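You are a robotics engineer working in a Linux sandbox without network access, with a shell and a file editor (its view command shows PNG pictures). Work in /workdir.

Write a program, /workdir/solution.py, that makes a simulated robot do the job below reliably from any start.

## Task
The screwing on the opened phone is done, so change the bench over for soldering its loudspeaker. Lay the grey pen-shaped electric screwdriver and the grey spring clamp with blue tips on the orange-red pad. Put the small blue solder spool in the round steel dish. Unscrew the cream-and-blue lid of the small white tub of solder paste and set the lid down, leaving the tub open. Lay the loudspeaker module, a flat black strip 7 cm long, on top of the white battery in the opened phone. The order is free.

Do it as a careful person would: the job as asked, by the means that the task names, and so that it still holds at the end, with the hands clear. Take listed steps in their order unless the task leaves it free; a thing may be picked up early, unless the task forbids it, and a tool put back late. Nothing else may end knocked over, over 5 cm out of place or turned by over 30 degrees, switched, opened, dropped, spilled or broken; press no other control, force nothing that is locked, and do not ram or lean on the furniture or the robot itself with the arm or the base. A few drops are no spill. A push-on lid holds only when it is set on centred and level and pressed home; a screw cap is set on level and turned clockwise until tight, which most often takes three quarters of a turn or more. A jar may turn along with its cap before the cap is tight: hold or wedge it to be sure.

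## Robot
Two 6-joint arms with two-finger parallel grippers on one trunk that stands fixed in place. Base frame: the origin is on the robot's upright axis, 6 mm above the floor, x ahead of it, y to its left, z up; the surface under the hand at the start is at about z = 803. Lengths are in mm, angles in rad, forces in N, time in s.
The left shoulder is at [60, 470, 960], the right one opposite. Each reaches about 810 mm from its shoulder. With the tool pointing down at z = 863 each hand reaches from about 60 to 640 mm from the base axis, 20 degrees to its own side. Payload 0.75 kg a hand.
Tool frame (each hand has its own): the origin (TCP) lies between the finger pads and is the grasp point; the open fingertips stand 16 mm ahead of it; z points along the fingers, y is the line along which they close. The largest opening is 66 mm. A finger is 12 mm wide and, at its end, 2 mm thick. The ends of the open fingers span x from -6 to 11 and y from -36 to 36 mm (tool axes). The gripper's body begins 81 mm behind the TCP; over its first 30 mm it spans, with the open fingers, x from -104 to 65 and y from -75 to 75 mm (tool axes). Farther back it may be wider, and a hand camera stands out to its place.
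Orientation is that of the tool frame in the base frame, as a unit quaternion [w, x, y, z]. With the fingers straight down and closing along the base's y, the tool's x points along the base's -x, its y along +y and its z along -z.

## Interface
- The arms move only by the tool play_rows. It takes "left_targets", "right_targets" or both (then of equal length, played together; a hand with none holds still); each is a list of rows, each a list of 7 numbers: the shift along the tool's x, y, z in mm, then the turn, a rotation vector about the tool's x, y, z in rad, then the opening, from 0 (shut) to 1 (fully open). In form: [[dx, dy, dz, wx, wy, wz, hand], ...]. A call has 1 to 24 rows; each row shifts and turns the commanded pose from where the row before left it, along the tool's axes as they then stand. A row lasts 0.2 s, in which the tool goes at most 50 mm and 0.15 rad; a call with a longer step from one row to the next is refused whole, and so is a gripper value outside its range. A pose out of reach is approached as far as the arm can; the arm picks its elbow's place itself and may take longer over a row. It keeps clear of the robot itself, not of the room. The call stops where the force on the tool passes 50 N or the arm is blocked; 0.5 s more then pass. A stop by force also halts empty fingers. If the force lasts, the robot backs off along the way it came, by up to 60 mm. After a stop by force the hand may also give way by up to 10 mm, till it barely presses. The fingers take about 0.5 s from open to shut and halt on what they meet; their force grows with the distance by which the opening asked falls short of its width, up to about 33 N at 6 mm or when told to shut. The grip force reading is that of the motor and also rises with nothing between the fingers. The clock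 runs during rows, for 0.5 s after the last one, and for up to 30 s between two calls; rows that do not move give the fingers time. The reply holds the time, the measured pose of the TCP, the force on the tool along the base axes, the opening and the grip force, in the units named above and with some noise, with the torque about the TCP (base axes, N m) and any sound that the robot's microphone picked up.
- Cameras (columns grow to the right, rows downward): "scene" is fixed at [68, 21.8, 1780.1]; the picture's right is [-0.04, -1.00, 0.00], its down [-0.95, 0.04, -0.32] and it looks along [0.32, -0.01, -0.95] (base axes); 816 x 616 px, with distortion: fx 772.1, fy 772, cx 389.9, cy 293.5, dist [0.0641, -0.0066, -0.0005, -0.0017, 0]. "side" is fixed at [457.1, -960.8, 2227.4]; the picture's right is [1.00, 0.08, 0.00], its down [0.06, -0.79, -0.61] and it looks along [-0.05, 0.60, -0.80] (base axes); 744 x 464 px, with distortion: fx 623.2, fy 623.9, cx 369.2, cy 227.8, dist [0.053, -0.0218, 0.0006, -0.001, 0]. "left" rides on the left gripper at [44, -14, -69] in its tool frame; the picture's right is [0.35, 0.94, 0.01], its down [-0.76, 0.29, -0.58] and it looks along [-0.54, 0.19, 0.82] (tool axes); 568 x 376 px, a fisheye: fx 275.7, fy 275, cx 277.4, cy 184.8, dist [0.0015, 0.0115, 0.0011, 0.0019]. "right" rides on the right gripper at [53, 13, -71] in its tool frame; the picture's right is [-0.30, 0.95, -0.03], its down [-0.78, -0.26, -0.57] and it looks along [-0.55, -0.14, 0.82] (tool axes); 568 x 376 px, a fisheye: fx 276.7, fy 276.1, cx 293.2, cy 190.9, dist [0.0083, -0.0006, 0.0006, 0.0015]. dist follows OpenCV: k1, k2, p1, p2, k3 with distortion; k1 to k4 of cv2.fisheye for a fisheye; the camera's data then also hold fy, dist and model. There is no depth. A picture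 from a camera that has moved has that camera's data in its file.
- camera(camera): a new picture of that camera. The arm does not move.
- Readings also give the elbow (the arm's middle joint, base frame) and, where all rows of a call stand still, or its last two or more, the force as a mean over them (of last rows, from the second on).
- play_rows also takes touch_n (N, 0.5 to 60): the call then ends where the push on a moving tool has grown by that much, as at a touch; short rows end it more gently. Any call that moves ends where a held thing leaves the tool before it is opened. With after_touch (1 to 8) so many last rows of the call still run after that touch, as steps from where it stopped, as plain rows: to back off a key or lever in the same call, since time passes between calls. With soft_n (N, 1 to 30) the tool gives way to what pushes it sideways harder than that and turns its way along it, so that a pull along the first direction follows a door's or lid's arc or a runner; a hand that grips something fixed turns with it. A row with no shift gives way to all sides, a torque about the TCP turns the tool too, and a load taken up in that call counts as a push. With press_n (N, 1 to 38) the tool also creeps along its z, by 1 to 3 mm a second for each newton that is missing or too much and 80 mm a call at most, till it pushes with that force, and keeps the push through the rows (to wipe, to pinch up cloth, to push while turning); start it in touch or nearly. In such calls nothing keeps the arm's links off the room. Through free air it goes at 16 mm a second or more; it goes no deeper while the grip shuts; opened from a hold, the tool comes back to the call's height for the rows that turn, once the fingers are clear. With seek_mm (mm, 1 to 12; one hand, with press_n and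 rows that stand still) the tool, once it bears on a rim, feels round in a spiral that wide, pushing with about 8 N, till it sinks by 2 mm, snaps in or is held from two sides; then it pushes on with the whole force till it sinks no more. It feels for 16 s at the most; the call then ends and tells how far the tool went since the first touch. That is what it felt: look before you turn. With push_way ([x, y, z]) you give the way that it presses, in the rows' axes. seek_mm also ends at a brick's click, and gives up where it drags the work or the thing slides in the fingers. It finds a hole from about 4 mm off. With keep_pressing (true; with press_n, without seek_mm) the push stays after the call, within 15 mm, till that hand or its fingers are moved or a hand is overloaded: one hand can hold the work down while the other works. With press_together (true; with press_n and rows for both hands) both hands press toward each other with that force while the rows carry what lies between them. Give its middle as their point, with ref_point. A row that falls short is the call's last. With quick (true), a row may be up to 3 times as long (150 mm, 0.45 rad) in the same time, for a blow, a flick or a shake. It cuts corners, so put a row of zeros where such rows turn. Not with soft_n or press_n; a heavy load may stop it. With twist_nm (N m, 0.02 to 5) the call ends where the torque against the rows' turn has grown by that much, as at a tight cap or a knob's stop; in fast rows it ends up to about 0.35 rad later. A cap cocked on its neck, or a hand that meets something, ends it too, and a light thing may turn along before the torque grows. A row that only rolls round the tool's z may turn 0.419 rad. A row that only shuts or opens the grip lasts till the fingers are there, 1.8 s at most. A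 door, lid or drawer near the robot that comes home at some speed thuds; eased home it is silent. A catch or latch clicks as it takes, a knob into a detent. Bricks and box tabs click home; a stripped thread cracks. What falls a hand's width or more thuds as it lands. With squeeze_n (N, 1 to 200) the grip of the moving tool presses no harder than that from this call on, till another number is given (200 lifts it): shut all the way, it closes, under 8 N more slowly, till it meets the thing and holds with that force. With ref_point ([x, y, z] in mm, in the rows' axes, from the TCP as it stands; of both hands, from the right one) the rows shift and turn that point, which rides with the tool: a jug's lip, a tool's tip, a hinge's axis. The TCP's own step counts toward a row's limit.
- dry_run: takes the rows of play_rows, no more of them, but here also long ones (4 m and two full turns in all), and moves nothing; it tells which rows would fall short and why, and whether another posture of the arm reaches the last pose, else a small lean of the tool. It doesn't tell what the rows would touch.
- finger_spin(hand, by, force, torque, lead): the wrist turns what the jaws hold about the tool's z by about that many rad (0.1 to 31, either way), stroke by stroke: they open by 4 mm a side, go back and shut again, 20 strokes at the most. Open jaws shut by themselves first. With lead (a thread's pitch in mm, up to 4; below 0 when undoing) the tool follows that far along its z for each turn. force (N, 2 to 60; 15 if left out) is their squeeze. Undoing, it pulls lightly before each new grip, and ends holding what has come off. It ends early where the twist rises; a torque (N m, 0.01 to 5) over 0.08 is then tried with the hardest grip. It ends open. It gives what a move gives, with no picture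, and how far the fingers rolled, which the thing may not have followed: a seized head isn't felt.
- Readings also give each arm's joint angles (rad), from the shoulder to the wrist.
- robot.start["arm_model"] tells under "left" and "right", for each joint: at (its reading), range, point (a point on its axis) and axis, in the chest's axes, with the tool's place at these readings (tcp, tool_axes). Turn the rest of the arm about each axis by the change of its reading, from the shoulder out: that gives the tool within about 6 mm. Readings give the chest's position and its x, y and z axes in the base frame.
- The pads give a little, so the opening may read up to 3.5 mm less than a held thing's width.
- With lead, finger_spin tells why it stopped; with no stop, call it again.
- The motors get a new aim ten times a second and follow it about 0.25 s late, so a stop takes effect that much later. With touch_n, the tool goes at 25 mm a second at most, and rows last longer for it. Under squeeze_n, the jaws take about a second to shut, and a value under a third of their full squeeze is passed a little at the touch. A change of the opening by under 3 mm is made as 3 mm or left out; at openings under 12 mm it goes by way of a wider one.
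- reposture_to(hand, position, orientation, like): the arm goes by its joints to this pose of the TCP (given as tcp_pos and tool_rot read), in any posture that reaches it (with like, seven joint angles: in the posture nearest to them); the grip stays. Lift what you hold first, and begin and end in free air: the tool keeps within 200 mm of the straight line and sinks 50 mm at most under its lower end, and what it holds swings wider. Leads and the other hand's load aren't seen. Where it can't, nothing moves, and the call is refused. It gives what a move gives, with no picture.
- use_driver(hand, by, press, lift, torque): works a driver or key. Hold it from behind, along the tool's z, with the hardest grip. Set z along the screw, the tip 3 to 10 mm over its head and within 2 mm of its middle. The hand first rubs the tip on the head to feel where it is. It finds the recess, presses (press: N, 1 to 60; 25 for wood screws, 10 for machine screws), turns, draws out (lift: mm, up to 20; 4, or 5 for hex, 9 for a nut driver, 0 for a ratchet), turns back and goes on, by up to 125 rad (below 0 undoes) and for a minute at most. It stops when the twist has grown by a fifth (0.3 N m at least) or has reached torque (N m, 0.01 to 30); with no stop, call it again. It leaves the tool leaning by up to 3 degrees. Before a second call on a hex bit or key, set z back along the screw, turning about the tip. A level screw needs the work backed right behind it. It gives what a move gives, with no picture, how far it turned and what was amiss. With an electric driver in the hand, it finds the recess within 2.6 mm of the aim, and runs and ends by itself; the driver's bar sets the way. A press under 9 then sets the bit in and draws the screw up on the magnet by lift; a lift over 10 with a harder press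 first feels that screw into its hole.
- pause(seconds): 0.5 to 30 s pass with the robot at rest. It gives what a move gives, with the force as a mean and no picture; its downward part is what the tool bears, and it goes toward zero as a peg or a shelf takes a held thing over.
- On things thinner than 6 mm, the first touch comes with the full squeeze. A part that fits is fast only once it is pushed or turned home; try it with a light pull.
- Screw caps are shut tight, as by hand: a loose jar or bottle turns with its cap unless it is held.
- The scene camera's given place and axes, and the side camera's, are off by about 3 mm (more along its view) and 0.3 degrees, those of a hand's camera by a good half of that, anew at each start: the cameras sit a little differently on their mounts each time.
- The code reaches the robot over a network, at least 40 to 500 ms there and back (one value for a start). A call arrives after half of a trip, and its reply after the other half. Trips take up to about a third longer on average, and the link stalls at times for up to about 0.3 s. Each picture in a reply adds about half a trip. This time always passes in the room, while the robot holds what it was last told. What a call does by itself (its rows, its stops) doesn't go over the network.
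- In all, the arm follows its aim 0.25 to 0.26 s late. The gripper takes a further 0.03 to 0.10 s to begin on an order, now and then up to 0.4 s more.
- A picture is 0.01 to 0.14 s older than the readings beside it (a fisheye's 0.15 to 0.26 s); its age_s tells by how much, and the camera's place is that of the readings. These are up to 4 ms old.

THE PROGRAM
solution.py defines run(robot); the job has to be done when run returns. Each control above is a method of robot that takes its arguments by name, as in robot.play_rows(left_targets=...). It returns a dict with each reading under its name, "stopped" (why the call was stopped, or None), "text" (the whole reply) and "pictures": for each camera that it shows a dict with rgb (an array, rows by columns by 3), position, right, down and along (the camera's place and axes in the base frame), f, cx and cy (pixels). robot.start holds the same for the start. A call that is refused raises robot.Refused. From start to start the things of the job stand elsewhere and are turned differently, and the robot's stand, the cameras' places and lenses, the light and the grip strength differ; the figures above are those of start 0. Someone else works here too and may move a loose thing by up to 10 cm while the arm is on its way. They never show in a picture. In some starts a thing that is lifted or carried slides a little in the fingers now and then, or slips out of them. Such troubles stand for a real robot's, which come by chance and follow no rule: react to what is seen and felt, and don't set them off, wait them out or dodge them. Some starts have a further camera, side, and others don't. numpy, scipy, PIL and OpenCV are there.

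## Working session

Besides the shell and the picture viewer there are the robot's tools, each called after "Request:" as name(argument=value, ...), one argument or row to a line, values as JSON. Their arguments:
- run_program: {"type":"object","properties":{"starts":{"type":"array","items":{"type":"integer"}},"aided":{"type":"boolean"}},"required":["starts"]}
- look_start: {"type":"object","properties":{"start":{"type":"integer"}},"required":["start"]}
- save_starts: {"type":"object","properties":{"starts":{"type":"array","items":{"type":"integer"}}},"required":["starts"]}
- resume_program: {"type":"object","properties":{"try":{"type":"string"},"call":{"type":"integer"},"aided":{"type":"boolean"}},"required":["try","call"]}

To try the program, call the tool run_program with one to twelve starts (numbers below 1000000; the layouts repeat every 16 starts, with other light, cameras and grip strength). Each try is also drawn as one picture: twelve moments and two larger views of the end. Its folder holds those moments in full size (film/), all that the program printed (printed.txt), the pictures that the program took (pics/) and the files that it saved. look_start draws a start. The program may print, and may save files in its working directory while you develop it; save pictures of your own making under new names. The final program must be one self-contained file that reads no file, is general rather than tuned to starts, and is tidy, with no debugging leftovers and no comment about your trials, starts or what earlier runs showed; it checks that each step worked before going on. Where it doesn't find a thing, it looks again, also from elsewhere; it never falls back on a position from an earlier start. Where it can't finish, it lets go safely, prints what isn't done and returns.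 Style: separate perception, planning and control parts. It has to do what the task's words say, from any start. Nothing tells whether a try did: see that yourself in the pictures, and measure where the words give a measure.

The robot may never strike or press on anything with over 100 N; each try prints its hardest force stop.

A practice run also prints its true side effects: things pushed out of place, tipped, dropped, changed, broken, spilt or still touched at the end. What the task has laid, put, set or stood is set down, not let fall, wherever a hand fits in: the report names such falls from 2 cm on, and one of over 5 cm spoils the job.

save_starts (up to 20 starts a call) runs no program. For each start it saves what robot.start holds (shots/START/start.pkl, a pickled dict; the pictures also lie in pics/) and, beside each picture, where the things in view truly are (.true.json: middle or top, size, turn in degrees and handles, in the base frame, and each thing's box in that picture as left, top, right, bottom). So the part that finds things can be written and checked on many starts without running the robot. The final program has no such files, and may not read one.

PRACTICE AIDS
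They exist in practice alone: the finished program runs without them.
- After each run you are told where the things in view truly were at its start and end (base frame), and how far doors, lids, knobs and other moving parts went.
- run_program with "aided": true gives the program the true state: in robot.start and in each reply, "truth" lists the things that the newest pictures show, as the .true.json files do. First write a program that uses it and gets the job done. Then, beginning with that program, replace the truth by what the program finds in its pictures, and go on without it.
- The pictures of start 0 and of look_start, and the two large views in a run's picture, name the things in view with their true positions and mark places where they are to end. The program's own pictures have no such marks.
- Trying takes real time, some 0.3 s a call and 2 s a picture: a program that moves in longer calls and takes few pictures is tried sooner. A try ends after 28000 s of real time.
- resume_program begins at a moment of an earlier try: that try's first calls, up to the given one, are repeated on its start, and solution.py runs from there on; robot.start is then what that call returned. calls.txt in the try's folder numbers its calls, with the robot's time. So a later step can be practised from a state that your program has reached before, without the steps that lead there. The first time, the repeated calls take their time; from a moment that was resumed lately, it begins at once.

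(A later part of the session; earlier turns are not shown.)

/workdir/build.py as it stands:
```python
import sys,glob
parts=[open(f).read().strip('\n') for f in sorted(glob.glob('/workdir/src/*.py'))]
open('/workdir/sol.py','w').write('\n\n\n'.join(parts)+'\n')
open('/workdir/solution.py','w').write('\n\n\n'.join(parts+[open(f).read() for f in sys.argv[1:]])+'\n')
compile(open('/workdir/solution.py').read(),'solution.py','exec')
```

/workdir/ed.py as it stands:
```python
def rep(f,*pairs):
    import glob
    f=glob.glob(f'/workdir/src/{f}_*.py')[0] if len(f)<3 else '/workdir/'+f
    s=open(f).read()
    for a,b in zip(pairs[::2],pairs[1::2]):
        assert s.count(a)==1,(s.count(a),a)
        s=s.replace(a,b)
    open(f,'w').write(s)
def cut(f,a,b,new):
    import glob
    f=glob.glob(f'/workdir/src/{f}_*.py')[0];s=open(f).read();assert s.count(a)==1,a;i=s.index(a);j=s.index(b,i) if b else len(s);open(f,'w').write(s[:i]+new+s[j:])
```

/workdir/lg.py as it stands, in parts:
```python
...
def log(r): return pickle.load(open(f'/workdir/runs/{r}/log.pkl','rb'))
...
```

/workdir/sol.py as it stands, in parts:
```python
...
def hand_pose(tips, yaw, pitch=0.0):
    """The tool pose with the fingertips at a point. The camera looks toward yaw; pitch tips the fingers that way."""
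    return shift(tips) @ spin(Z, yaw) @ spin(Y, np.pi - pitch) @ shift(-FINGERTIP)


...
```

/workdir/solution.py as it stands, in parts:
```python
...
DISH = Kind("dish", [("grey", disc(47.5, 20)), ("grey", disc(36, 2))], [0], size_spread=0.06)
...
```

```bash
cd /workdir && cat src/d_things.py
```

```text
# =============================================================================
# Perception: the things of the job, found by their outlines and colours
# =============================================================================

# Ranges of lightness, redness and blueness, as View.shades gives them.
COLOURS = {"black": ((0, 3.9), (-0.5, 0.3), (-0.3, 1.2)),
           "charcoal": ((0, 4.9), (-0.14, 0.06), (-0.12, 0.2)),
           "slate": ((3.7, 5), (-0.12, 0.01), (-0.07, 0.12)),
           "paste": ((4, 5.3), (-0.06, 0.08), (-0.1, 0.1)),
           "grey": ((4.5, 6), (-0.12, 0.06), (-0.12, 0.14)),
           "white": ((4.9, 6), (-0.1, 0.1), (-0.15, 0.12)),
           "cream": ((4.7, 6), (-0.07, 0.15), (-0.35, 0)),
           "yellow": ((4.6, 6), (-0.08, 0.2), (-1.2, -0.15)),
           "orange": ((4.4, 6), (0.4, 1.2), (-1, 0)),
           "green": ((4.2, 6), (-2, -0.35), (-0.9, -0.15)),
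           "cyan": ((4.2, 6), (-2, -0.15), (-0.02, 0.6)),
           "blue": ((4.1, 6), (-1, 0.1), (0.3, 2)),
           "wood": ((3.7, 5.3), (0.03, 0.6), (-0.3, 0.25))}
EVEN_COLOURS = ("slate",)  # of matt faces, which are equally light all over
SHADE_WEIGHTS = np.array([1, 2.5, 1.5], np.float32)
FOUND = 0.5  # the least score of a thing that is really there
SURE = 0.56  # a score that needs no further picture
CLEAR = 0.64  # a score that no look-alike reaches


def likeness(shades, colour, lightness=None):
    """From 1 for shades within a colour's ranges down to 0 for those well outside, or not of a given lightness."""
    if colour.startswith("not "):
        return 1 - likeness(shades, colour[4:], lightness)
    if lightness is not None:
        return likeness(shades, colour) * (np.abs(shades[..., 0] - lightness) < 0.17)
    low, high = np.transpose(COLOURS[colour]).astype(np.float32)
    outside = np.maximum(np.maximum(low - shades, shades - high), 0)
    return np.maximum(1 - outside @ np.array([2, 10, 8], np.float32), 0)


def disc(radius, height, x=0, y=0, slope=0.0, arc=(0, 2 * np.pi)):
    angles = np.linspace(*arc, 33)
    return np.c_[x + radius * np.cos(angles) * np.cos(slope), y + radius * np.sin(angles),
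                 height + radius * np.cos(angles) * np.sin(slope)]


def polygon(height, *corners):
    return np.c_[corners, np.full(len(corners), float(height))]


def mirrored(height, *corners):
    return polygon(height, *corners, *((x, -y) for x, y in corners[::-1]))


def outer_corners(points):
    return points[cv2.convexHull(points[:, :2].astype(np.float32), returnPoints=False)[:, 0]]


def points_round(outline, start, spacing):
    """Evenly spaced points on a closed outline."""
    ring = np.vstack([outline, outline[:1]])
    lengths = np.r_[0, np.cumsum(norm(np.diff(ring, axis=0)))]
    at = start + np.arange(0.6, lengths[-1], spacing)
    return np.transpose([np.interp(at, lengths, values) for values in ring.T])


def lid_faces(height):
    return [("cream", disc(19.2, height)), ("yellow", disc(15.5, height)),
            ("cyan", disc(15.5, height, arc=(0.43, np.pi - 0.43)))]


class Kind:
    """How a thing of usual size looks from above, as coloured faces that are painted in turn."""

    def __init__(self, name, faces, headings=range(0, 360, 4), size_spread=0.02, beside=None, least_seen=1.0,
                 usual=None):
        self.name, self.faces, self.headings, self.size_spread = name, faces, headings, size_spread
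        self.least_seen = least_seen  # the share of its outline by which it can be told
        self.usual, self.looks = usual or self, []  # the same thing on its usual face, and on any
        self.usual.looks.append(self)
        corners = np.vstack([outline for _, outline in faces])
        self.low, self.high = corners.min(0) * [1, 1, 0], corners.max(0)
        self.radius = norm(corners[:, :2]).max()
        self.is_round = np.isclose(self.radius, self.high[X])
        self.edges, ahead = (np.vstack([points_round(outline, start, self.radius / 24) for _, outline in faces])
                             for start in (0, 0.01))
        self.tangents = (ahead - self.edges) / 0.01
        self.level = np.median(self.edges[:, Z])
        self.spots = self.scatter_spots(beside)

    def scatter_spots(self, beside):
        """Points at which each colour should show, on the thing and, if that colour is given, beside it."""
        spots = {colour: [] for colour in [*dict(self.faces), beside] if colour}
        outlines = [outline[:, :2].astype(np.float32) for _, outline in self.faces]
        for spot in np.random.default_rng(0).uniform(self.low - 8, self.high + 8, (1500, 3)):
            depths = np.array([cv2.pointPolygonTest(outline, spot[:2], True) for outline in outlines])
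            if depths.max() > 0 and np.abs(depths).min() > 0.8:
                colour, outline = self.faces[np.flatnonzero(depths > 0)[-1]]
                spots.get(colour, []).append([*spot[:2], outline[:, Z].mean()])
            elif beside and -8 < depths.max() < -4:
                spots[beside].append([*spot[:2], 0])
        return {colour: np.array(points) for colour, points in spots.items()}


PAD = Kind("pad", [("cyan", polygon(10, (-142, 208), (95, 235), (100, 150), (-96, 152), (-88, -152), (-109, -153))),
                   ("orange", polygon(16, (-91, 146), (94, 143), (93, -140), (-81, -152)))],
           range(-40, 41, 2), least_seen=0.6)
MICROSCOPE = Kind("microscope", [(colour, disc(radius, 478, 0, y, 0.55))
                                 for colour, radius in (("charcoal", 17.5), (None, 11.7)) for y in (-33.3, 33.3)],
                  range(-40, 41, 4))
DRIVER = Kind("screwdriver", [("grey", mirrored(9.5, (-72, 5), (-68, 7.5), (-58, 9.3), (58.5, 9.3))),
                              ("charcoal", mirrored(9.5, (58.5, 8.7), (75.5, 8.7))),
                              ("charcoal", mirrored(18, (-11.5, 1.5), (-8.5, 4), (18, 4), (21, 1.5)))],
              range(0, 360, 3))
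CLAMP_ARM = polygon(11, (-45.5, 14.3), (20, 6.7), (20, 4), (-45.5, 11.6))
CLAMP = Kind("clamp", [("grey", CLAMP_ARM), ("grey", CLAMP_ARM * [1, -1, 1]), ("grey", disc(6.3, 12)),
                       ("blue", mirrored(11, (20.5, 9.2), (35.5, 7.8)))], size_spread=0.08)
CLAMP_ON_EDGE = Kind("clamp", [("grey", np.array([(-45.5, 5.5, 27), (20, 5.5, 17), (20, -5.5, 17), (-45.5, -5.5, 27)])),
                               ("blue", mirrored(18, (20.5, 6), (35.5, 6)))], size_spread=0.08, usual=CLAMP)
SPEAKER = Kind("loudspeaker", [("slate", polygon(3.5, (-36, 6), (4.5, 9.5), (15, 7.3), (35.5, 6.8), (35.5, -2.5),
                                                 (22, -9.3), (-34, -3.3)))], beside="not slate", least_seen=0.5)
PHONE = Kind("phone", [(None, mirrored(11, (-71, 32), (-64, 40), (93, 40), (100, 32))),
                       ("white", polygon(10, (-42, 35), (42, 35), (42, 24), (24, 22), (22, 9.5), (1, 9.5), (1, -22),
                                         (42, -23), (42, -35), (-42, -35))),
                       ("charcoal", polygon(10, (42, 24), (24, 22), (22, 9.5), (1, 9.5), (1, -22), (42, -23))),
                       ("green", polygon(10, (-5, 35), (20, 35), (20, 18), (14, 11), (1, 11), (-5, 18)))])
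SPOOL = Kind("spool", [("blue", disc(16.7, 28)), ("black", disc(7.2, 28))], [0], size_spread=0.06)
SPOOL_FLANGE = mirrored(24, (11, 15), (15, 15))
SPOOL_ON_SIDE = Kind("spool", [("charcoal", mirrored(24, (-11, 11.5), (11, 11.5))), ("blue", SPOOL_FLANGE),
                               ("blue", SPOOL_FLANGE * [-1, 1, 1])], range(0, 180, 6), size_spread=0.06, usual=SPOOL)
DISH = Kind("dish", [("grey", disc(47.5, 20)), ("grey", disc(36, 2))], [0], size_spread=0.06)
OPEN_TUB = Kind("open tub", [("white", disc(17.5, 18)), ("paste", disc(15, 18))], [0])
TUB_FOOT = Kind("underside of the tub", [("not white", disc(16.7, 0))])
TUB = Kind("tub", lid_faces(21.5), range(0, 360, 15))
LID = Kind("lid", lid_faces(3.3), range(0, 360, 15))


@dataclass
class Thing:
    """A thing of some kind as it lies: its foot's place, its heading and its size against the usual."""
    kind: Kind
    place: np.ndarray
    yaw: float
    scale: float
    score: float = 0.0

    @property
    def pose(self):
        return shift(self.place) @ spin(Z, self.yaw)

    def at(self, points):
        """Points of the kind's model, in the base frame."""
        return apply(self.pose, np.asarray(points) * self.scale)

    def own(self, points):
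        """Points of the base frame, in the kind's model."""
        return apply(np.linalg.inv(self.pose), points) / self.scale

    def is_over(self, points, border=0.0):
        """Which points lie within the thing's circle or rectangle and a border round it."""
        own = self.own(points)[..., :2]
        if self.kind.is_round:
            return norm(own) < self.kind.radius + border
        return np.all((own > self.kind.low[:2] - border) & (own < self.kind.high[:2] + border), -1)

    def hull(self, face):
        """The outer corners of one of its faces."""
        return outer_corners(self.at(self.kind.faces[face][1]))

    def covers(self, points, face=0):
        """The share of some points, or of a single one, that lie within a face's hull."""
        hull = self.hull(face)[:, :2].astype(np.float32)
        return np.mean([cv2.pointPolygonTest(hull, point[:2], False) > 0 for point in np.atleast_2d(points)])


def outline_steps(view, thing, span):
    """The change of shade across and along a thing's edges, over twice a span in mm, and which are seen."""
    along = max(span, view.pixel_size(thing.place)) / thing.scale * thing.kind.tangents
    across = np.cross(along, UP)
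    pixels = view.project(thing.at(thing.kind.edges + np.array([across, -across, along, -along])))
    shades = sample(view.shades, pixels) * SHADE_WEIGHTS
    return norm(shades[0] - shades[1]), norm(shades[2] - shades[3]), sample(view.valid, pixels).all(0)


def seen_share(view, thing):
    return well_seen(view, thing.at(thing.kind.edges)).mean()


def score_in(view, thing):
    """From 0 to 1, how well a view bears out a thing's edges and colours."""
    across, along, seen = outline_steps(view, thing, 1.0)
    edges = np.sum(seen * (across**2 - along**2) / (across**2 + along**2 + 0.12**2)) / max(seen.sum(), 0.8 * len(seen))
    colours, lightness = [], None
    for colour, spots in thing.kind.spots.items():
        pixels = view.project(thing.at(spots))
        shades = sample(view.shades, pixels)[sample(view.valid, pixels) > 0]
        if colour in EVEN_COLOURS and len(shades):
            lightness = np.median(shades[:, 0])
        colours.append((likeness(shades, colour, lightness).sum() + 0.5) / (len(shades) + 1))
    return max(edges, 0) * np.sqrt(np.mean(colours) * np.min(colours))


def fit_thing(views, thing, scale, spans):
    """Shift, turn, raise and size a thing until its edges lie on those in the views."""
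    units = np.array([1, 1, 0.5, 1 / thing.kind.radius, 1 / thing.kind.radius])
    weights = [outline_steps(view, thing, 4.0)[2] / view.pixel_size(thing.place)**2 for view in views]

    def moved(step):
        step = step * units
        return replace(thing, place=thing.place + step[:3], yaw=thing.yaw + step[3], scale=thing.scale + step[4])

    def cost(step, span):
        trial = moved(step)
        strength = np.log1p(np.array([outline_steps(view, trial, span)[0] for view in views]) / 0.15)
        unusual = step[Z]**2 + ((trial.scale / scale - 1) / thing.kind.size_spread)**2
        return 0.004 * unusual - np.sum(strength * weights) / (np.sum(weights) + 1e-6)

    step = np.zeros(5)
    for span in spans:
        step = minimize(cost, step, (span,), "Nelder-Mead", options={
            "initial_simplex": step + span * np.eye(6, 5), "xatol": 0.05, "fatol": 1e-3, "maxfev": 200}).x
    best = moved(step)
    return replace(best, score=score_in(views[0], best))


def tub_offset(view, frame, scale):
    """Where a held tub is in a frame near its foot, across the line of sight of a view from below."""
    view = replace(view, pose=np.linalg.inv(frame) @ view.pose)
    offsets = np.array([(0, y, z) for y, z in itertools.product(np.arange(-8, 8.1, 0.5), repeat=2)])
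    scores = np.array([score_in(view, Thing(TUB_FOOT, offset, 0, scale)) for offset in offsets])
    return offsets[scores.argmax()] * (scores.max() > 0.4)


def evidence(view, grid, colours):
    """Maps over a level grid: of what is seen, two of the edges' direction, and of the likeness to each colour."""
    pixels = view.project(grid)
    shades = sample(blurred(view.shades, view.blur_for(grid)), pixels)
    by_x, by_y = np.gradient(shades * SHADE_WEIGHTS, axis=(0, 1))
    xx, yy, xy = (by_x * by_x).sum(-1), (by_y * by_y).sum(-1), (by_x * by_y).sum(-1)
    strength = xx + yy + 0.07**2
    seen = cv2.erode(well_seen(view, grid).astype(np.uint8), None)
    return [seen.astype(np.float32), seen * (xx - yy) / strength, seen * 2 * xy / strength,
            *(np.where(seen, likeness(shades, colour), np.float32(0.6)) for colour in colours)]


def candidates(view, kind, scale, ground, area, count=4):
    """The likeliest few places and headings of a kind within an area, from one view."""
    cell = max(np.sqrt(kind.radius) / 4.5, 0.8 * view.pixel_size(np.r_[place_of(view.pose)[:2], ground + kind.level]))
    sizes = scale * (1 + kind.size_spread * np.array([-1, 0, 1] if kind.size_spread > 0.03 else [0]))
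    half = int(sizes.max() * (kind.radius + 8) / cell) + 1
    low, high = np.array(area)
    grid = level_grid(low - half * cell, high + half * cell, ground + scale * kind.level, cell)
    maps = evidence(view, grid, kind.spots)

    def gathered(image, points, weights):
        kernel = np.zeros((2 * half + 1,) * 2, np.float32)
        np.add.at(kernel, tuple(np.round(points[:, :2] / cell + half).astype(int).T), weights / len(points))
        return cv2.matchTemplate(image, kernel, cv2.TM_CCORR)

    found = []
    for size, yaw in itertools.product(sizes, np.radians(kind.headings)):
        trial = Thing(kind, np.zeros(3), yaw, size)
        edges, twice = trial.at(kind.edges), 2 * (np.arctan2(kind.tangents[:, Y], kind.tangents[:, X]) + yaw)
        scores = gathered(maps[1], edges, -np.cos(twice)) + gathered(maps[2], edges, -np.sin(twice))
        colours = [gathered(image, trial.at(spots), 1) for image, spots in zip(maps[3:], kind.spots.values())]
        scores *= (np.mean(colours, 0) + np.min(colours, 0)) / np.maximum(gathered(maps[0], edges, 1), kind.least_seen)
        for _ in range(2):
            i, j = np.unravel_index(scores.argmax(), scores.shape)
            found.append(replace(trial, place=np.r_[grid[i + half, j + half, :2], ground], score=scores[i, j] / 2))
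            scores[max(i - half, 0):i + half, max(j - half, 0):j + half] = 0
    best = []
    for thing in sorted(found, key=lambda each: -each.score):
        is_new = all(norm(thing.place - other.place) > 12 or np.cos(thing.yaw - other.yaw) < 0.8 for other in best)
        if is_new and thing.score > 0.15:
            best.append(thing)
    return best[:count]
```

```bash
cd /workdir && cat src/f_plans.py
```

```text
# =============================================================================
# Planning: where to look from, how to grip, where to put things down
# =============================================================================

LEAST_LIFT = 18.0
SAFE_FALL = 44.0
AMPLE_ROOM = 17.0  # round a thing that is set down
LOOSE_FIT = 6.0  # by so much less room is asked of things on the bench than of the fixtures
CLUTTER_HEIGHT = 36.0  # an empty hand travels above this
# Fingertip places in the pad's frame, with yaw and pitch in degrees, from which each hand surveys the bench.
SURVEY = {"left": ((-240, 250, 150, -25, 0), (-200, 300, 100, -85, 0), (-215, 215, 75, 60, 0),
                   (-215, 170, 60, -60, 25), (-205, 200, 60, -135, 0)),
          "right": ((-235, -110, 150, 20, 0), (-200, -170, 90, -55, 0), (-70, -100, 100, 140, 0),
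                    (-215, 40, 70, 100, 30), (-130, -90, 80, 40, 10))}


@dataclass
class Grip:
    """How a kind of thing is held, in its model's measures."""
    spots: tuple  # along its x, the best first
    height: float  # of the fingertips over its foot
    width: float
    spare: float  # by so much wider the fingers come down
    lift: float  # it is carried with its foot so high over the bench
    force: float = 200.0
    yaws: range = (0, 180)
    pitches: tuple = (0, 12, -12, 22, -22, 32)
    support: Kind = None  # on which it is set down
    skews: tuple = (0,)  # by which the closing fingers may turn it
    sways: tuple = (0,)  # along its y, by which they may come down off its middle
    within: float = 2.5  # the fingertips come so near to their aim, unless they stand on something


ANY_YAW = range(0, 360, 10)
GRIPS = {DRIVER: Grip((28, 22, 34), 1.5, 18.6, 7, 36, within=7),
         CLAMP: Grip((3,), 1, 18, 14, 34, 22),
         CLAMP_ON_EDGE: Grip((0, -8), 3, 12, 14, 34, 22),
         SPEAKER: Grip((0, 8, -8, 16, -14, -18, -22, -27), -4.5, 17, 9, 26, 12, (-1, 179), (0, 2, -2, 4, -4),
                       PHONE, (0, 10, -10), (1.3, 4, -1.4)),
         SPOOL: Grip((0,), 16, 33.4, 12, 32, 20, ANY_YAW, support=DISH),
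         SPOOL_ON_SIDE: Grip((0,), 1.5, 33.4, 8, 40, 20, pitches=(34, -34), support=DISH, within=4),
         TUB: Grip((0,), 15.5, 38.4, 10, 20, 200, ANY_YAW, (0,)),
         OPEN_TUB: Grip((0,), 10, 35, 10, 20, 20, ANY_YAW, (0,)),
         LID: Grip((0,), -4.5, 38.4, 10, 36, 12, ANY_YAW, (0,))}
# After a slip the screwdriver's buttons may have rolled to its side, and the clamp may lie across the pad's edge.
LATER_GRIPS = {**GRIPS, DRIVER: replace(GRIPS[DRIVER], spots=(40, 44, -28)),
               CLAMP: replace(GRIPS[CLAMP], height=3, within=7)}
# Points beyond a thing's outline that need room too: where the fingers open, and the screwdriver's bit.
OVERHANGS = {DRIVER: polygon(0, (28, 14), (28, -14), (-80, 0), (-88, 0), (-96, 0)),
             CLAMP: polygon(0, (3, 15), (3, -15))}
TOUCHES = {SPEAKER: Grip((-24, -29, -18), -2.5, 0, 0, 20, 12, ANY_YAW[::3], within=8)}  # by shut fingers, to drag it


@dataclass
class Transfer:
    """The poses by which one hand takes a thing and sets it down."""
    hand: str
    thing: Thing
    grip: Grip
    hover: np.ndarray
    grasp: np.ndarray
    lifted: np.ndarray
    over: np.ndarray
    release: np.ndarray
    cost: float

    @property
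    def width(self):
        return self.thing.scale * self.grip.width

    def as_gripped(self, pose):
        """The same transfer for a hand that has shut at a slightly different pose."""
        error = np.linalg.inv(self.grasp) @ pose
        return replace(self, grasp=pose, lifted=self.lifted @ error, over=self.over @ error,
                       release=self.release @ error)

    def thing_at(self, pose):
        """The held thing when the hand is at a pose."""
        held = pose @ np.linalg.inv(self.grasp) @ self.thing.pose
        return replace(self.thing, place=place_of(held), yaw=yaw_of(held))


def obstacles(bench, without=(), floor=None):
    """The fixtures, the known things and, if its height over the bench is given, a floor."""
    lens = bench.things[MICROSCOPE].pose @ shift(bench.scale * LENS_AHEAD)
    blocks = [TRUNK] + [Block.between(lens, *(bench.scale * np.array(measure) for measure in part))
                        for part in MICROSCOPE_PARTS]
    left_out = [kind.usual for kind in (PAD, MICROSCOPE, *without) if kind]
    blocks += [Block.between(thing.pose, thing.scale * thing.kind.low - 50 * UP, thing.scale * thing.kind.high,
                             -LOOSE_FIT, thing.kind.is_round)
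               for kind, thing in bench.things.items() if kind not in left_out]
    if floor is not None:
        blocks.append(Block.between(np.eye(4), (0, -1000, 0), (1000, 1000, bench.height + floor)))
    return blocks


def carrying_bounds(bench, plan):
    top = SAFE_FALL + place_of(plan.grasp)[Z] - plan.thing.place[Z]
    return Block.between(bench.front, (MARGIN, -1000, -1000), (1000, 1000, top + MARGIN))


def tightness(*gaps):
    """A cost that grows as the room to each obstacle runs out, and is infinite where there is too little."""
    least = np.min(gaps, 0)
    return np.where(least < 0, np.inf, 0.25 * np.maximum(18 - least, 0)**2 + 3 * np.maximum(7 - least, 0)**2).sum(-1)


def load_balls(thing, grasp):
    """A held thing as balls in tool axes."""
    kind = thing.kind
    points = np.vstack([kind.edges[::8] * [1, 1, 0] + height * UP for height in (2, kind.high[Z] - 2)])
    return np.c_[apply(np.linalg.inv(grasp), thing.at(points)), np.full(len(points), 2.0)]


def nearest_free(space, pose, reach=60.0, spread=(1, 1, 1), room=MARGIN + 3):
    """The pose nearest to this one, turned alike, at which the arm has room; or None."""
    shifts = np.random.default_rng(0).normal(0, spread, (400, 3)) * np.linspace(0, reach / 1.5, 400)[:, None]
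    poses = shift(shifts[np.argsort(norm(shifts))]) @ pose
    free = space.clearance_at(poses) >= room
    return poses[free.argmax()] if free.any() else None


def survey_poses(bench, hand):
    pad = bench.things[PAD]
    return [pad.pose @ hand_pose([x * pad.scale, y * pad.scale, z], *np.radians(angles))
            for x, y, z, *angles in SURVEY[hand]]


def viewing_poses(bench, place, height=110.0):
    """Poses from which a hand's camera has a place in the middle of its picture."""
    return [shift([*place[:2], bench.height]) @ spin(Z, yaw) @ hand_pose([-0.45 * height, 0, height], 0)
            for yaw in np.radians([0, 70, -70, 140, -140])]


def rest_pose(hand):
    return hand_pose([300, 480 * SIDE[hand], 1000], 0)


def grasp_poses(thing, grip):
    """The ways to grip a thing, and a cost for each."""
    poses, costs = [], []
    angles = map(np.radians, (grip.yaws, grip.skews, grip.pitches))
    for spot, sway, yaw, skew, pitch in itertools.product(grip.spots, grip.sways, *angles):
        height = thing.scale * grip.height + 0.8 * FINGER_HALF_WIDTH * abs(np.sin(pitch))
        poses.append(thing.pose @ hand_pose([thing.scale * spot, sway, height], yaw + skew, pitch))
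        costs.append(0.25 * abs(spot - grip.spots[0])**1.5 + 6 * abs(sway - grip.sways[0])
                     + 70 * pitch**2 + 80 * abs(skew))
    return np.array(poses), np.array(costs)


def backed_off(poses, rise):
    """Poses drawn back along their fingers until they are higher by so much."""
    return poses @ shift(np.multiply.outer(rise / poses[..., Z, Z], UP))


def posture_cost(hand, poses):
    """A cost that keeps the elbow bent and the wrist near the middle of its roll."""
    joints = joints_for(hand, poses)
    return 0.8 * joints[..., 5]**2 + 25 * np.maximum(0.9 - joints[..., 2], 0)


def plan_release(bench, body, thing, grip, grasp, goals, goal_costs, other=None):
    """The cheapest of some goals for a gripped thing: the hand's poses over it and at it, and the cost."""
    space = Space(replace(body, opening=thing.scale * grip.width + grip.spare, load=None),
                  obstacles(bench, [thing.kind, grip.support], floor=-30), other)
    releases = goals @ np.linalg.inv(thing.pose) @ grasp
    costs = goal_costs + posture_cost(body.hand, releases)
    chosen = np.argsort(costs + 1e6 * ~within_range(joints_for(body.hand, releases)))[:400]
    releases = releases[chosen]
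    overs = shift(np.maximum(bench.height + thing.scale * grip.lift - goals[chosen, Z, 3], 15)[:, None] * UP) @ releases
    costs = costs[chosen] + tightness(*map(space.gaps_at, (releases, overs, backed_off(releases, 30))))
    return overs[costs.argmin()], releases[costs.argmin()], costs.min()


def plan_transfer(bench, bodies, thing, grips, goals, goal_costs, near=None):
    """The cheapest way to bring a thing to one of some poses. A grasp that is turned like near is preferred."""
    grip, plans = grips[thing.kind], []
    grasps, grasp_costs = grasp_poses(thing, grip)
    if near is not None:
        grasp_costs += 25 * np.minimum(norm(step_between(near, grasps)[:, 3:]), 1)
    high = backed_off(grasps, max(bench.height + thing.scale * grip.lift - thing.place[Z], LEAST_LIFT))
    low = backed_off(grasps, thing.scale * LEAST_LIFT)
    blocks = obstacles(bench, [thing.kind, DISH if DISH in bench.things and is_in_dish(bench, thing) else None])
    for body in bodies:
        space = Space(replace(body, opening=thing.scale * grip.width + grip.spare, load=None), blocks)
        looking = replace(space, body=replace(space.body, opening=FULL_OPENING))
        at_grasp = space.gaps_at(grasps)
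        high_costs, low_costs = tightness(at_grasp, space.gaps_at(high)), tightness(at_grasp, space.gaps_at(low)) + 10
        costs = grasp_costs + posture_cost(body.hand, grasps) + np.minimum(high_costs, low_costs)
        for index in np.argsort(costs)[:25]:
            if costs[index] >= min([np.inf] + [plan.cost for plan in plans]):
                break
            grasp, lifted = grasps[index], (high if high_costs[index] < low_costs[index] else low)[index]
            over, release, cost = plan_release(bench, body, thing, grip, grasp, goals, goal_costs)
            hover = nearest_free(looking, backed_off(grasp, hover_rise(bench, grasp)), 70, (1, 1, 0))
            if hover is not None and np.isfinite(cost):
                plans.append(Transfer(body.hand, thing, grip, hover, grasp, lifted, over, release, costs[index] + cost))
    if not plans:
        raise NoRoom(f"no hand has room to move the {thing.kind.name}")
    return min(plans, key=lambda plan: plan.cost)


def hover_rise(bench, pose):
    return bench.height + CLUTTER_HEIGHT + MARGIN - tips_of(pose)[Z]


def way_out(space, pose, rise):
    """Poses that raise a hand by so much: back along its fingers while there is room, then aside."""
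    steps = backed_off(pose, np.linspace(0, rise, 13))
    gaps = space.clearance_at(steps)
    tight = np.flatnonzero(gaps < min(gaps[0] - 1, MARGIN))
    if not len(tight):
        return [steps[-1]]
    corner, clear = steps[max(tight[0] - 1, 3)], nearest_free(space, steps[-1], 90, (1, 1, 0))
    if clear is None:
        raise NoWay(f"no room to raise the {space.body.hand} hand")
    return [corner, *find_route(space, corner, clear)]


def footprint(thing):
    """Points that need bare ground: on a thing's outline, along its middle and where it overhangs."""
    kind = thing.kind
    middle = np.linspace(kind.low, kind.high, 20) * [1, 0, 0]
    return np.vstack([kind.edges[::5], middle, OVERHANGS.get(kind, np.zeros((0, 3)))]) * thing.scale


def crowding(gaps):
    return 30 * np.maximum(1 - gaps / AMPLE_ROOM, 0)**2 + 2.5 * np.maximum(7 - gaps, 0)**2


def bare_goals(thing, room, area, level, yaws):
    """Poses in which a thing lies on bare ground, with a cost for having little room round it; the best first."""
    places = level_grid(*area, level, 6.0).reshape(-1, 3)
    goals = turned_about(places[room(places) > 8], np.radians(yaws))
    gaps = np.min([room(place_of(goals @ shift(point)).reshape(-1, len(yaws), 3)).ravel()
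                   for point in footprint(thing)], 0)
    if not np.any(gaps > 0):
        raise Trouble(f"there is no bare place for the {thing.kind.name}")
    order = np.argsort(-gaps)[:np.sum(gaps > 0)]
    return goals[order], crowding(gaps[order])


def pad_goals(bench, thing):
    """Bare places on the pad; for the screwdriver better those that leave the clamp a good one too."""
    pad, clamp = bench.things[PAD], bench.things.get(CLAMP)
    area, level = around(pad.place, 170), bench.ground(thing.kind, pad.place)
    room = bench.room("orange", level, area, thing)
    goals, costs = bare_goals(thing, room, area, level, ANY_YAW)
    if thing.kind is DRIVER and clamp and not is_on_pad(bench, clamp):
        clamp_goals, clamp_costs = (each[:2400:2] for each in bare_goals(clamp, room, area, level, ANY_YAW))
        points = place_of(clamp_goals[:, None] @ shift(outer_corners(footprint(clamp))))
        shapes = [Block.between(goal, thing.scale * thing.kind.low, thing.scale * thing.kind.high)
                  for goal in goals[:600]]
        left_over = [np.maximum(clamp_costs, crowding(shape.distance(points).min(1) - 3)).min() for shape in shapes]
        goals, costs = goals[:600], costs[:600] + left_over
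    return goals, costs + 0.03 * norm(place_of(goals) - pad.place)


def dish_goals(bench, thing):
    """Poses in the dish. A spool that lies on its side is tilted so far up that it settles on a flange."""
    goals = turned_about(bench.things[DISH].at([[0, 0, 2]]), np.radians(ANY_YAW))
    if thing.kind is SPOOL_ON_SIDE:
        tilts = shift(19.5 * thing.scale * UP) @ spin(Y, np.radians([65, -65])) @ shift(-16.7 * thing.scale * UP)
        goals = np.vstack([goals @ tilt for tilt in tilts])
    return goals, 2 * (1 - np.cos(yaw_of(goals) - thing.yaw))


def battery_goals(bench, thing):
    phone, slants = bench.things[PHONE], np.radians(np.arange(-40, 41, 5))
    return turned_about(phone.at([[0, 0, 10]]), phone.yaw + np.r_[slants, slants + np.pi]), 40 * np.tile(slants**2, 2)


def drag_goals(former, bench, thing):
    """Poses nearer the bench's front; with the tail about where it was, if the thing has slid from elsewhere."""
    tail = [TOUCHES[thing.kind].spots[0], 0, 0]
    back = (former.at(tail) - thing.at(tail)) * [1, 1, 0] if former else np.zeros(3)
    lengths = np.array([6, 0, 14] if 12 < norm(back) < 60 else [24, 16, 32])
    offsets = back * (12 < norm(back) < 60) - lengths[:, None] * bench.things[PAD].pose[:3, X]
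    return shift(offsets) @ thing.pose, 10.0 * np.arange(3)


def tub_goals(home, bench, tub):
    """Places near where a tub stood at first, better those that leave room to take the loudspeaker."""
    home = home or tub
    offsets = np.array([(x, y, 0) for x, y in itertools.product(range(-40, 41, 8), repeat=2) if np.hypot(x, y) < 41])
    places = home.place + offsets
    room = bench.room("wood", bench.height, around(home.place, 70), tub)(places)
    speaker = bench.things.get(SPEAKER)
    in_the_way = np.maximum(55 - norm(places - speaker.place), 0) if speaker else 0
    astray = 0.2 * norm(offsets) + np.maximum(norm(offsets) - 26, 0)
    return turned_about(places, [home.yaw]), astray + in_the_way + 5 * np.maximum(tub.scale * tub.kind.radius - room, 0)


def lid_goals(bench, lid, keep_off=None, yaws=None):
    """Bare places on the bench, near the lid but to the left of some places; else of the tub, with the lid unturned."""
    area = around(lid.place, 170)
    room = bench.room("wood", bench.height, area, lid)
    goals, costs = bare_goals(lid, room, area, bench.height, yaws or [np.degrees(lid.yaw)])
    for place in keep_off or [bench.things[OPEN_TUB].place]:
        offsets = (place_of(goals) - place)[:, :2]
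        costs += 8 * np.maximum(58 - norm(offsets), 0) + 20 * (offsets[:, Y] < 0)
    return goals, costs + 0.1 * norm(place_of(goals) - lid.place)


def is_unmoved(before, now):
    turn = 0 if now.kind.is_round else now.kind.radius * np.sin((now.yaw - before.yaw) / 2)
    return max(norm((now.place - before.place)[:2]), abs(turn)) < 7


def is_on_pad(bench, thing):
    return bench.things[PAD].covers(thing.at(thing.kind.edges[::5]), 1) == 1


def is_in_dish(bench, thing):
    return norm(bench.things[DISH].own(thing.place)[:2]) < 25


def stands_in_dish(bench, thing):
    return thing.kind is thing.kind.usual and is_in_dish(bench, thing)


def is_out_of_the_way(bench, thing):
    """Whether a thing lies on the bench itself, and leaves room to take the loudspeaker."""
    speaker = bench.things.get(SPEAKER)
    return bench.ground(thing.kind, thing.place) == bench.height and not (speaker and speaker.is_over(thing.place, 35))


def is_on_battery(bench, thing):
    return bool(np.all(np.abs(bench.things[PHONE].own(thing.at(thing.kind.edges))[:, :2]) < (44, 37)))


HOLDING_YAW = -np.pi / 2  # at which the left hand's fingers stand between those of the right


@dataclass
class Handover:
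    """How the tub is held aslant in the air: its body by the right hand, its lid by the left."""
    frame: np.ndarray  # at the tub's foot, z along its axis, x the way the right fingers point
    scale: float
    stroke: tuple = None  # the yaws in that frame between which the left hand has room to turn

    def lid_pose(self, yaw=HOLDING_YAW, rise=0.0):
        return self.frame @ spin(Z, yaw) @ hand_pose(np.multiply.outer(self.scale * GRIPS[TUB].height + rise, UP), 0)

    def body_pose(self, back=0.0):
        return self.frame @ hand_pose([5 - back, 0, 0], 0, np.pi / 2)

    def moved(self, before, after):
        """The same, once a hand that holds the tub has gone from one pose to another."""
        return replace(self, frame=after @ np.linalg.inv(before) @ self.frame)


def plan_handover(bench, bodies, tub):
    """A pose of the tub at which both arms have room, and the left hand most room to turn."""
    blocks = obstacles(bench, [TUB], floor=2)
    left, right = (Space(replace(body, opening=52, load=None), blocks) for body in bodies)
    pad, yaws = bench.things[PAD], HOLDING_YAW + np.radians(np.arange(-180, 181, 15))
    options = np.array(list(itertools.product((-205, -190, -175), range(130, 300, 15), np.radians(range(50, 140, 10)),
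                                              np.radians((26, 32, 38)))))
    places = pad.at(options[:, :3] * [1, 1, 0]) + 33 * UP
    frames = shift(places) @ spin(Z, pad.yaw + options[:, 2]) @ spin(Y, options[:, 3])
    trial = Handover(frames, tub.scale)
    costs = (tightness(*(right.gaps_at(trial.body_pose(back)) for back in (-6, 20, 45)))
             + posture_cost("right", trial.body_pose()) + 0.06 * norm(places - tub.place) + 12 * options[:, 3]
             + 40 * np.maximum(0.6 - joints_for("right", trial.body_pose())[:, 4], 0))
    plans = []
    for index in np.argsort(costs)[:min(90, np.isfinite(costs).sum())]:
        trial = Handover(frames[index], tub.scale)
        centres, radii = right.body.balls(joints_for("right", trial.body_pose()))
        apart = norm(centres - places[index]) > 65
        left.other = centres[apart], radii[apart]
        gaps = np.minimum(*(left.gaps_at(trial.lid_pose(yaws, rise)) for rise in (0, 18)))
        for steps in range(3, 13):
            for first in range(12 - steps, 13):
                cost = costs[index] + tightness(*gaps[first:first + steps + 1]) + 90 / steps
                plans.append((float(cost), replace(trial, stroke=(yaws[first], yaws[first + steps]))))
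    cost, plan = min(plans, key=lambda each: each[0], default=(np.inf, None))
    if not np.isfinite(cost):
        raise Trouble("the hands have no room to open the tub")
    return plan


def plan_lid(bench, bodies, tub_plan, handover):
    """Where and how the left hand sets the lid down while the right holds the tub."""
    lid = replace(tub_plan.thing, kind=LID)
    grasp = lid.pose @ hand_pose(1.5 * UP, 0)
    goals = lid_goals(bench, lid, [tub_plan.thing_at(tub_plan.release).place, place_of(handover.frame)], ANY_YAW[::3])
    holder = bodies[1].balls(joints_for("right", handover.body_pose()))
    over, release, cost = plan_release(bench, bodies[0], lid, GRIPS[LID], grasp, *goals, holder)
    plan = Transfer("left", lid, GRIPS[LID], over, grasp, over, over, release, cost)
    return replace(plan, thing=plan.thing_at(release), grasp=release)
```

```bash
cd /workdir && ls runs | grep ^044; for s in 41 57; do echo == $s; cat runs/044_start$s/printed.txt; ls runs/044_start$s; grep -n -i spool runs/044_start$s/trace.txt | head -60; done
```

```text
044_start32
044_start41
044_start50
044_start57
== 41
Trying to put the solder spool in the dish: dropped.
Trying to put the solder spool in the dish: stopped in row 7 (left hand): the held thing left the tool; the commanded pose is now the measured one.
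Trying to put the solder spool in the dish: the dish is not where it was.
The bench is changed over.
bench.pkl
calls.txt
film
film.png
follow.pkl
log.pkl
pics
printed.txt
solution.py
st_40.pkl
trace.txt
44:40  locate spool ['s', 'r', 'r'] (array([350.8, 116.6, 727.7]), 12, 0.965, 0.95) 0.4s
50:40 STEP put the solder spool in the dish
54:43  locate spool ['l'] (array([350.6, 117.5, 728.5]), 12, 0.959, 0.92) 0.2s
55:43 approach spool left cost 0 [ 0.  -0.  15.3] yaw 90 pitch 0 goal [343.6 295.6 730.1]
60:47  grip (np.float64(32.03031836280596), 20, 'spool') 31.0 19.2 [351.7 117.6 741. ]
65:52 DROPPED spool 0.4762839678635561 11 24
70:57  locate spool ['l'] None 0.5s
71:57  locate spool ['l'] (array([307.3, 216.6, 728.4]), -23, 0.96, 0.73) 0.6s
75:60  locate spool ['l'] (array([306.1, 217.7, 728.3]), -23, 0.974, 0.66) 0.6s
76:60 approach spool left cost 41 [ 0.  -0.   4.1] yaw 180 pitch 34 goal [357.4 300.6 742.2]
82:65  grip (np.float64(32.520555806489284), 20, 'spool') 27.7 18.0 [305.8 217.7 729.3]
96:78  locate spool ['l'] None 0.5s
97:78  locate spool ['l'] (array([317. , 288.6, 730.4]), 20, 0.946, 0.96) 0.1s
101:81  locate spool ['l'] (array([318.4, 288.8, 730.3]), 20, 0.941, 0.95) 0.2s
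102:81 approach spool left cost 73 [-0.  -0.  16.1] yaw 130 pitch 12 goal [342.9 297.1 730.1]
107:85  grip (np.float64(31.432496603359816), 20, 'spool') 28.4 19.6 [317.4 289.4 744.7]
135:99  locate spool ['s'] (array([317.2, 287. , 730.3]), 20, 0.951, 0.38) 0.1s
== 57
Trying to put the solder spool in the dish: dropped.
Trying to put the solder spool in the dish: the spool is not where it seemed to be.
Trying to put the solder spool in the dish: the spool is not where it seemed to be.
Not done: put the solder spool in the dish.
bench.pkl
calls.txt
film
film.png
follow.pkl
log.pkl
pics
printed.txt
solution.py
st_40.pkl
trace.txt
44:40  locate spool ['s', 'r', 'r'] (array([350.3, 116.3, 728.4]), 10, 0.953, 0.93) 0.6s
50:40 STEP put the solder spool in the dish
54:43  locate spool ['l'] (array([350.2, 117.2, 729.1]), 10, 0.951, 0.92) 0.2s
55:43 approach spool left cost 1 [ 0.  -0.  15.2] yaw 90 pitch 0 goal [342.8 294.  730.3]
61:48  grip (np.float64(31.750861870958747), 20, 'spool') 30.3 16.7 [349.9 117.4 740.7]
66:53 DROPPED spool 0.4762839678635561 10 23
71:58  locate spool ['l'] None 0.5s
72:58  locate spool ['l'] (array([307.3, 200.9, 730. ]), -18, 0.907, 0.62) 0.6s
76:62  locate spool ['l'] None 0.4s
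77:62  locate spool ['l'] None 0.2s
83:65  locate spool ['s'] (array([306.3, 200.2, 728.3]), -18, 0.951, 0.62) 0.7s
84:65 search spool
88:69  locate spool ['l'] None 0.4s
89:69  locate spool ['l'] None 0.2s
90:69  locate spool ['l'] None 0.4s
96:72  locate spool ['s'] (array([306.4, 200. , 728.1]), -18, 0.949, 0.62) 0.6s
97:72 search spool
101:76  locate spool ['l'] None 0.5s
102:76  locate spool ['l'] None 0.3s
103:76  locate spool ['l'] None 0.4s
109:79  locate spool ['s'] (array([306.4, 199.8, 728.1]), -18, 0.949, 0.62) 0.6s
110:79 search spool
111:79 TROUBLE the spool is not where it seemed to be
115:83  locate spool ['l'] None 0.4s
116:83  locate spool ['l'] None 0.2s
117:83  locate spool ['l'] None 0.4s
123:86  locate spool ['s'] (array([306.4, 200. , 728.2]), -18, 0.95, 0.61) 0.7s
124:86 search spool
128:90  locate spool ['l'] None 0.4s
129:90  locate spool ['l'] None 0.2s
130:90  locate spool ['l'] None 0.4s
136:93  locate spool ['s'] (array([306.5, 200. , 728.1]), -18, 0.948, 0.62) 0.7s
137:93 search spool
141:97  locate spool ['l'] None 0.4s
142:97  locate spool ['l'] None 0.2s
143:97  locate spool ['l'] None 0.4s
149:100  locate spool ['s'] (array([306.5, 200. , 728. ]), -18, 0.95, 0.62) 0.7s
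150:100 search spool
154:104  locate spool ['l'] None 0.4s
155:104  locate spool ['l'] None 0.3s
156:104  locate spool ['l'] None 0.4s
162:107  locate spool ['s'] (array([306.5, 200. , 728.1]), -18, 0.95, 0.62) 0.7s
163:107 search spool
164:107 TROUBLE the spool is not where it seemed to be
174:108  locate spool ['s'] (array([306.5, 199.9, 728.1]), -18, 0.952, 0.62) 0.5s
```

```bash
cd /workdir && sed -n 66,100p runs/044_start57/trace.txt | cut -c1-200; ls runs/044_start57/pics | head -40; cat lg.py
```

```text
53 DROPPED spool 0.4762839678635561 10 23
53 TROUBLE dropped
56   go l [-0.8  0.4 -1.9]
56  move l 1 [338.1 201.5 774.7] miss [-0.8  0.4 -1.9] 0.7 F [-7.6  5.9  3.4] w 65.9
58  add left h 728.4 [ 0.2 -0.  -0.2 -0.6  0.1  0.1] 2.0s
58  locate spool ['l'] None 0.5s
58  locate spool ['l'] (array([307.3, 200.9, 730. ]), -18, 0.907, 0.62) 0.6s
60   go l [ 1.  -0.9 -2.5]
60  move l 3 [326.6 204.8 773.9] miss [ 1.  -0.9 -2.5] 0.3 F [-14.5  12.6   3.9] w 65.9
62  add left h 728.2 [-0.2  0.1  0.2 -0.8 -0.1  0.1] 1.2s
62  locate spool ['l'] None 0.4s
62  locate spool ['l'] None 0.2s
64   go l [-0.2  0.4 -1.8]
64  move l 1 [299.8 480.4 998.2] miss [-0.2  0.4 -1.8] 0.4 F [  0.7   0.2 -10.4] w 65.9
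65  locate microscope ['s'] (array([391.7,  78.4, 728.3]), 7, 0.88, 0.87) 0.5s
65  locate pad ['s'] (array([539.5,  -3.2, 728.4]), 7, 0.879, 0.54) 0.6s
65  add scene h 728.2 [0. 0. 0. 0. 0. 0.] 1.1s
65  locate spool ['s'] (array([306.3, 200.2, 728.3]), -18, 0.951, 0.62) 0.7s
65 search spool
67   go l [ 0.8  1.  -2.6]
67  move l 1 [326.3 205.7 773.5] miss [ 0.8  1.  -2.6] 0.5 F [-12.2  10.2   2.6] w 65.9
69  add left h 728.1 [-0.1  0.1  0.2 -1.1  0.2 -0.1] 1.4s
69  locate spool ['l'] None 0.4s
69  locate spool ['l'] None 0.2s
69  locate spool ['l'] None 0.4s
71   go l [ 0.6 -2.6 -2.2]
71  move l 1 [300.6 477.4 997.8] miss [ 0.6 -2.6 -2.2] 0.3 F [ 1.5 -0.8 -8.6] w 65.9
72  locate microscope ['s'] (array([391.9,  78.4, 727.9]), 7, 0.881, 0.86) 0.5s
72  locate pad ['s'] (array([541. ,   0.2, 728.4]), 7, 0.898, 0.53) 0.5s
72  add scene h 728.1 [0. 0. 0. 0. 0. 0.] 1.0s
72  locate spool ['s'] (array([306.4, 200. , 728.1]), -18, 0.949, 0.62) 0.6s
72 search spool
74   go l [-0.1  1.7 -2.1]
74  move l 1 [325.6 206.2 774. ] miss [-0.1  1.7 -2.1] 0.5 F [-13.9  13.4   3.4] w 65.9
76  add left h 728.1 [-0.   0.   0.1 -0.7  0.1  0.1] 1.5s
000_left.json
000_left.png
000_right.json
000_right.png
000_scene.json
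000_scene.png
000_side.json
000_side.png
004_scene.json
004_scene.png
008_left.json
008_left.png
012_left.json
012_left.png
018_left.json
018_left.png
023_left.json
023_left.png
027_left.json
027_left.png
035_right.json
035_right.png
039_right.json
039_right.png
045_right.json
045_right.png
049_right.json
049_right.png
053_right.json
053_right.png
056_scene.json
056_scene.png
060_left.json
060_left.png
078_left.json
078_left.png
083_left.json
083_left.png
087_scene.json
087_scene.png
import pickle,sys,numpy as np,cam,cv2
def log(r): return pickle.load(open(f'/workdir/runs/{r}/log.pkl','rb'))
def moves(L):
    last={}
    for i,(n,k,r) in enumerate(L):
        T=r.get('truth') or [];T=T['things'] if isinstance(T,dict) else T
        names=[t['name'] for t in T]
        for t in T:
            if names.count(t['name'])>1 or t['name'] in('phone screw','sim tray'): continue
            p=np.r_[t.get('centre',t.get('top')),t.get('yaw',0)]
            if t['name'] in last and np.abs(p-last[t['name']]).max()>1.5: print(i,n,t['name'],last[t['name']],'->',p)
            if t['name'] not in last or np.abs(p-last[t['name']]).max()>1.5: last[t['name']]=p
def pics(L,idx,n=2,name='p.jpg'):
    ims=[]
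    for i in idx:
        im=np.ascontiguousarray(list(L[i][2]['pictures'].values())[0]['rgb']);im=cv2.resize(im,(568,376));cv2.putText(im,str(i),(5,20),0,.7,(255,255,0),2);ims.append(im)
    cam.save(name,cam.grid(ims,n))
if __name__=='__main__':
    L=log(sys.argv[1])
    if len(sys.argv)>2: pics(L,[int(a) for a in sys.argv[2:]],3 if len(sys.argv)>6 else 2)
    else: moves(L)
```

```bash
cd /workdir && python3 lg.py 044_start57 57 61 68 64 2>&1 | tail -3; python3 - <<'E'
import lg
L=lg.log('044_start57')
print([(i,n) for i,(n,k,r) in enumerate(L) if n=='camera' and 50<i<72])
E
```

```text
    im=np.ascontiguousarray(list(L[i][2]['pictures'].values())[0]['rgb']);im=cv2.resize(im,(568,376));cv2.putText(im,str(i),(5,20),0,.7,(255,255,0),2);ims.append(im)
                            ~~~~~~~~~~~~~~~~~~~~~~~~~~~~~~~~~~^^^
IndexError: list index out of range
[(58, 'camera'), (62, 'camera'), (65, 'camera'), (69, 'camera')]
```

```bash
cd /workdir && python3 lg.py 044_start57 58 62 65 69
```

```text
(no output)
```

View /workdir/v/p.jpg

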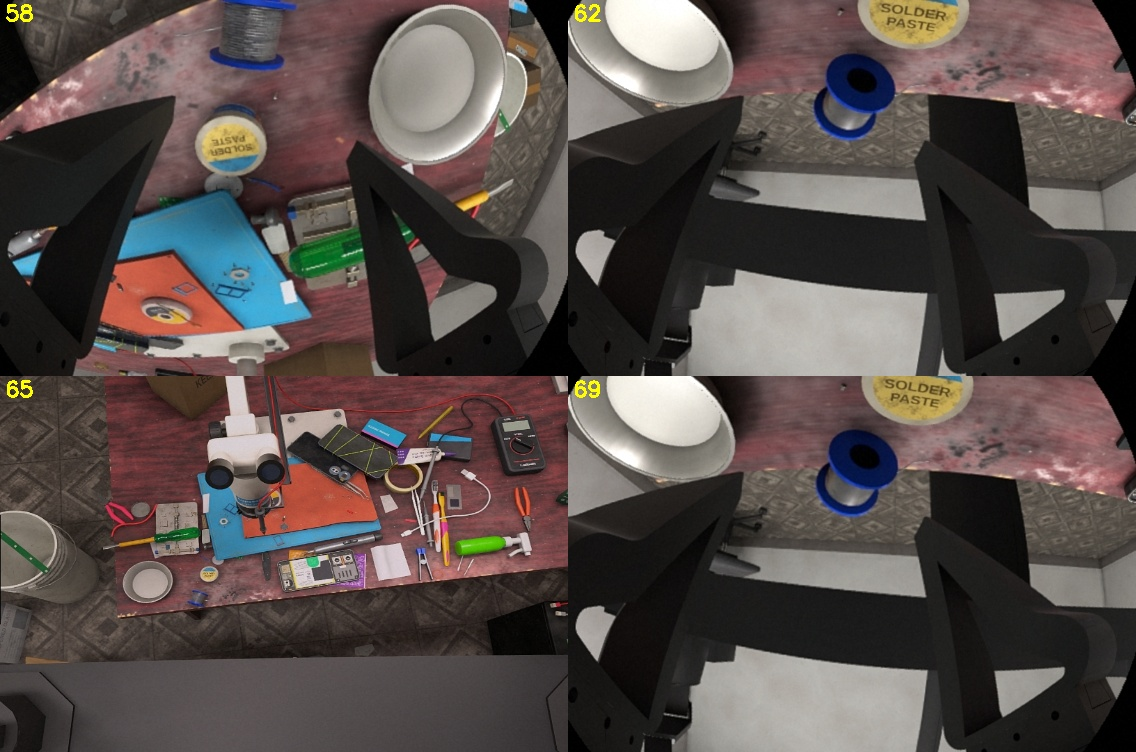

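```bash
cd /workdir && export OMP_NUM_THREADS=1 OPENBLAS_NUM_THREADS=1 && grep -n "approach spool" runs/044_start*/trace.txt | cut -c1-160; python3 - <<'E'
from ed import rep
rep('f','pitches=(34, -34), support=DISH','pitches=(34,), support=DISH')
E
python3 build.py; awk 'length>120 {print FILENAME": "FNR": "length}' solution.py; timeout 500 python3 mock.py 5 9 2>&1 | tail -8
```

```text
runs/044_start32/trace.txt:55:43 approach spool left cost 0 [ 0.  -0.  15.6] yaw 130 pitch 0 goal [337.7 328.9 806.2]
runs/044_start32/trace.txt:87:66 approach spool left cost 30 [-0.   0.   4.2] yaw 0 pitch 34 goal [342.9 314.8 818.5]
runs/044_start41/trace.txt:55:43 approach spool left cost 0 [ 0.  -0.  15.3] yaw 90 pitch 0 goal [343.6 295.6 730.1]
runs/044_start41/trace.txt:76:60 approach spool left cost 41 [ 0.  -0.   4.1] yaw 180 pitch 34 goal [357.4 300.6 742.2]
runs/044_start41/trace.txt:102:81 approach spool left cost 73 [-0.  -0.  16.1] yaw 130 pitch 12 goal [342.9 297.1 730.1]
runs/044_start50/trace.txt:55:43 approach spool left cost 0 [-0.   0.  14.7] yaw 90 pitch 0 goal [303.2 256.7 746.1]
runs/044_start57/trace.txt:55:43 approach spool left cost 1 [ 0.  -0.  15.2] yaw 90 pitch 0 goal [342.8 294.  730.3]
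9: 1s 6s 4s 2s 5s 57 682 32 11 ('left', -13, -1, 4, 102) spoo(53,31,37) scre(115,37,28) clam(54,41,53) tub(48,45,75) lid(35,55,61) open(50,32,15) loud(58,25,23)
5: 1s 7s 8s 2s 12s 57 708 99 11 ('left', -15, -1, 4, 67) spoo(18,37,43) scre(119,37,30) clam(34,36,85) tub(47,45,74) lid(47,57,44) open(49,32,15) loud(17,38,69)
```

```bash
cd /workdir && python3 - <<'E'
import lg, numpy as np, sol
for r,i in (('044_start57',62),('044_start41',60),('044_start32',66)):
    L=lg.log(r)
    p=list(L[i][2]['pictures'].values())[0]
    print(r,np.round(p['along'],2))
for pitch in (34,-34):
    P=sol.hand_pose([0,0,0],0,np.radians(pitch))
    print(pitch,np.round(P[:3,:3]@[-.54,.19,.82],2))
E
```

```text
044_start57 [-0.92  0.15 -0.36]
044_start41 [ 0.06  0.15 -0.99]
044_start32 [ 0.14 -0.08 -0.99]
34 [ 0.91  0.19 -0.38]
-34 [-0.01  0.19 -0.98]
```

```bash
cd /workdir && export OMP_NUM_THREADS=1 OPENBLAS_NUM_THREADS=1 && python3 - <<'E'
from ed import rep
rep('f','pitches=(34,), support=DISH','pitches=(-34,), support=DISH')
E
python3 build.py; cp -r src src_045; grep -c . solution.py; grep -n "open(\|pickle\|truth" solution.py | head
```

```text
1918
2265:    if not is_tub_open(station):
2269:def is_tub_open(station):
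```

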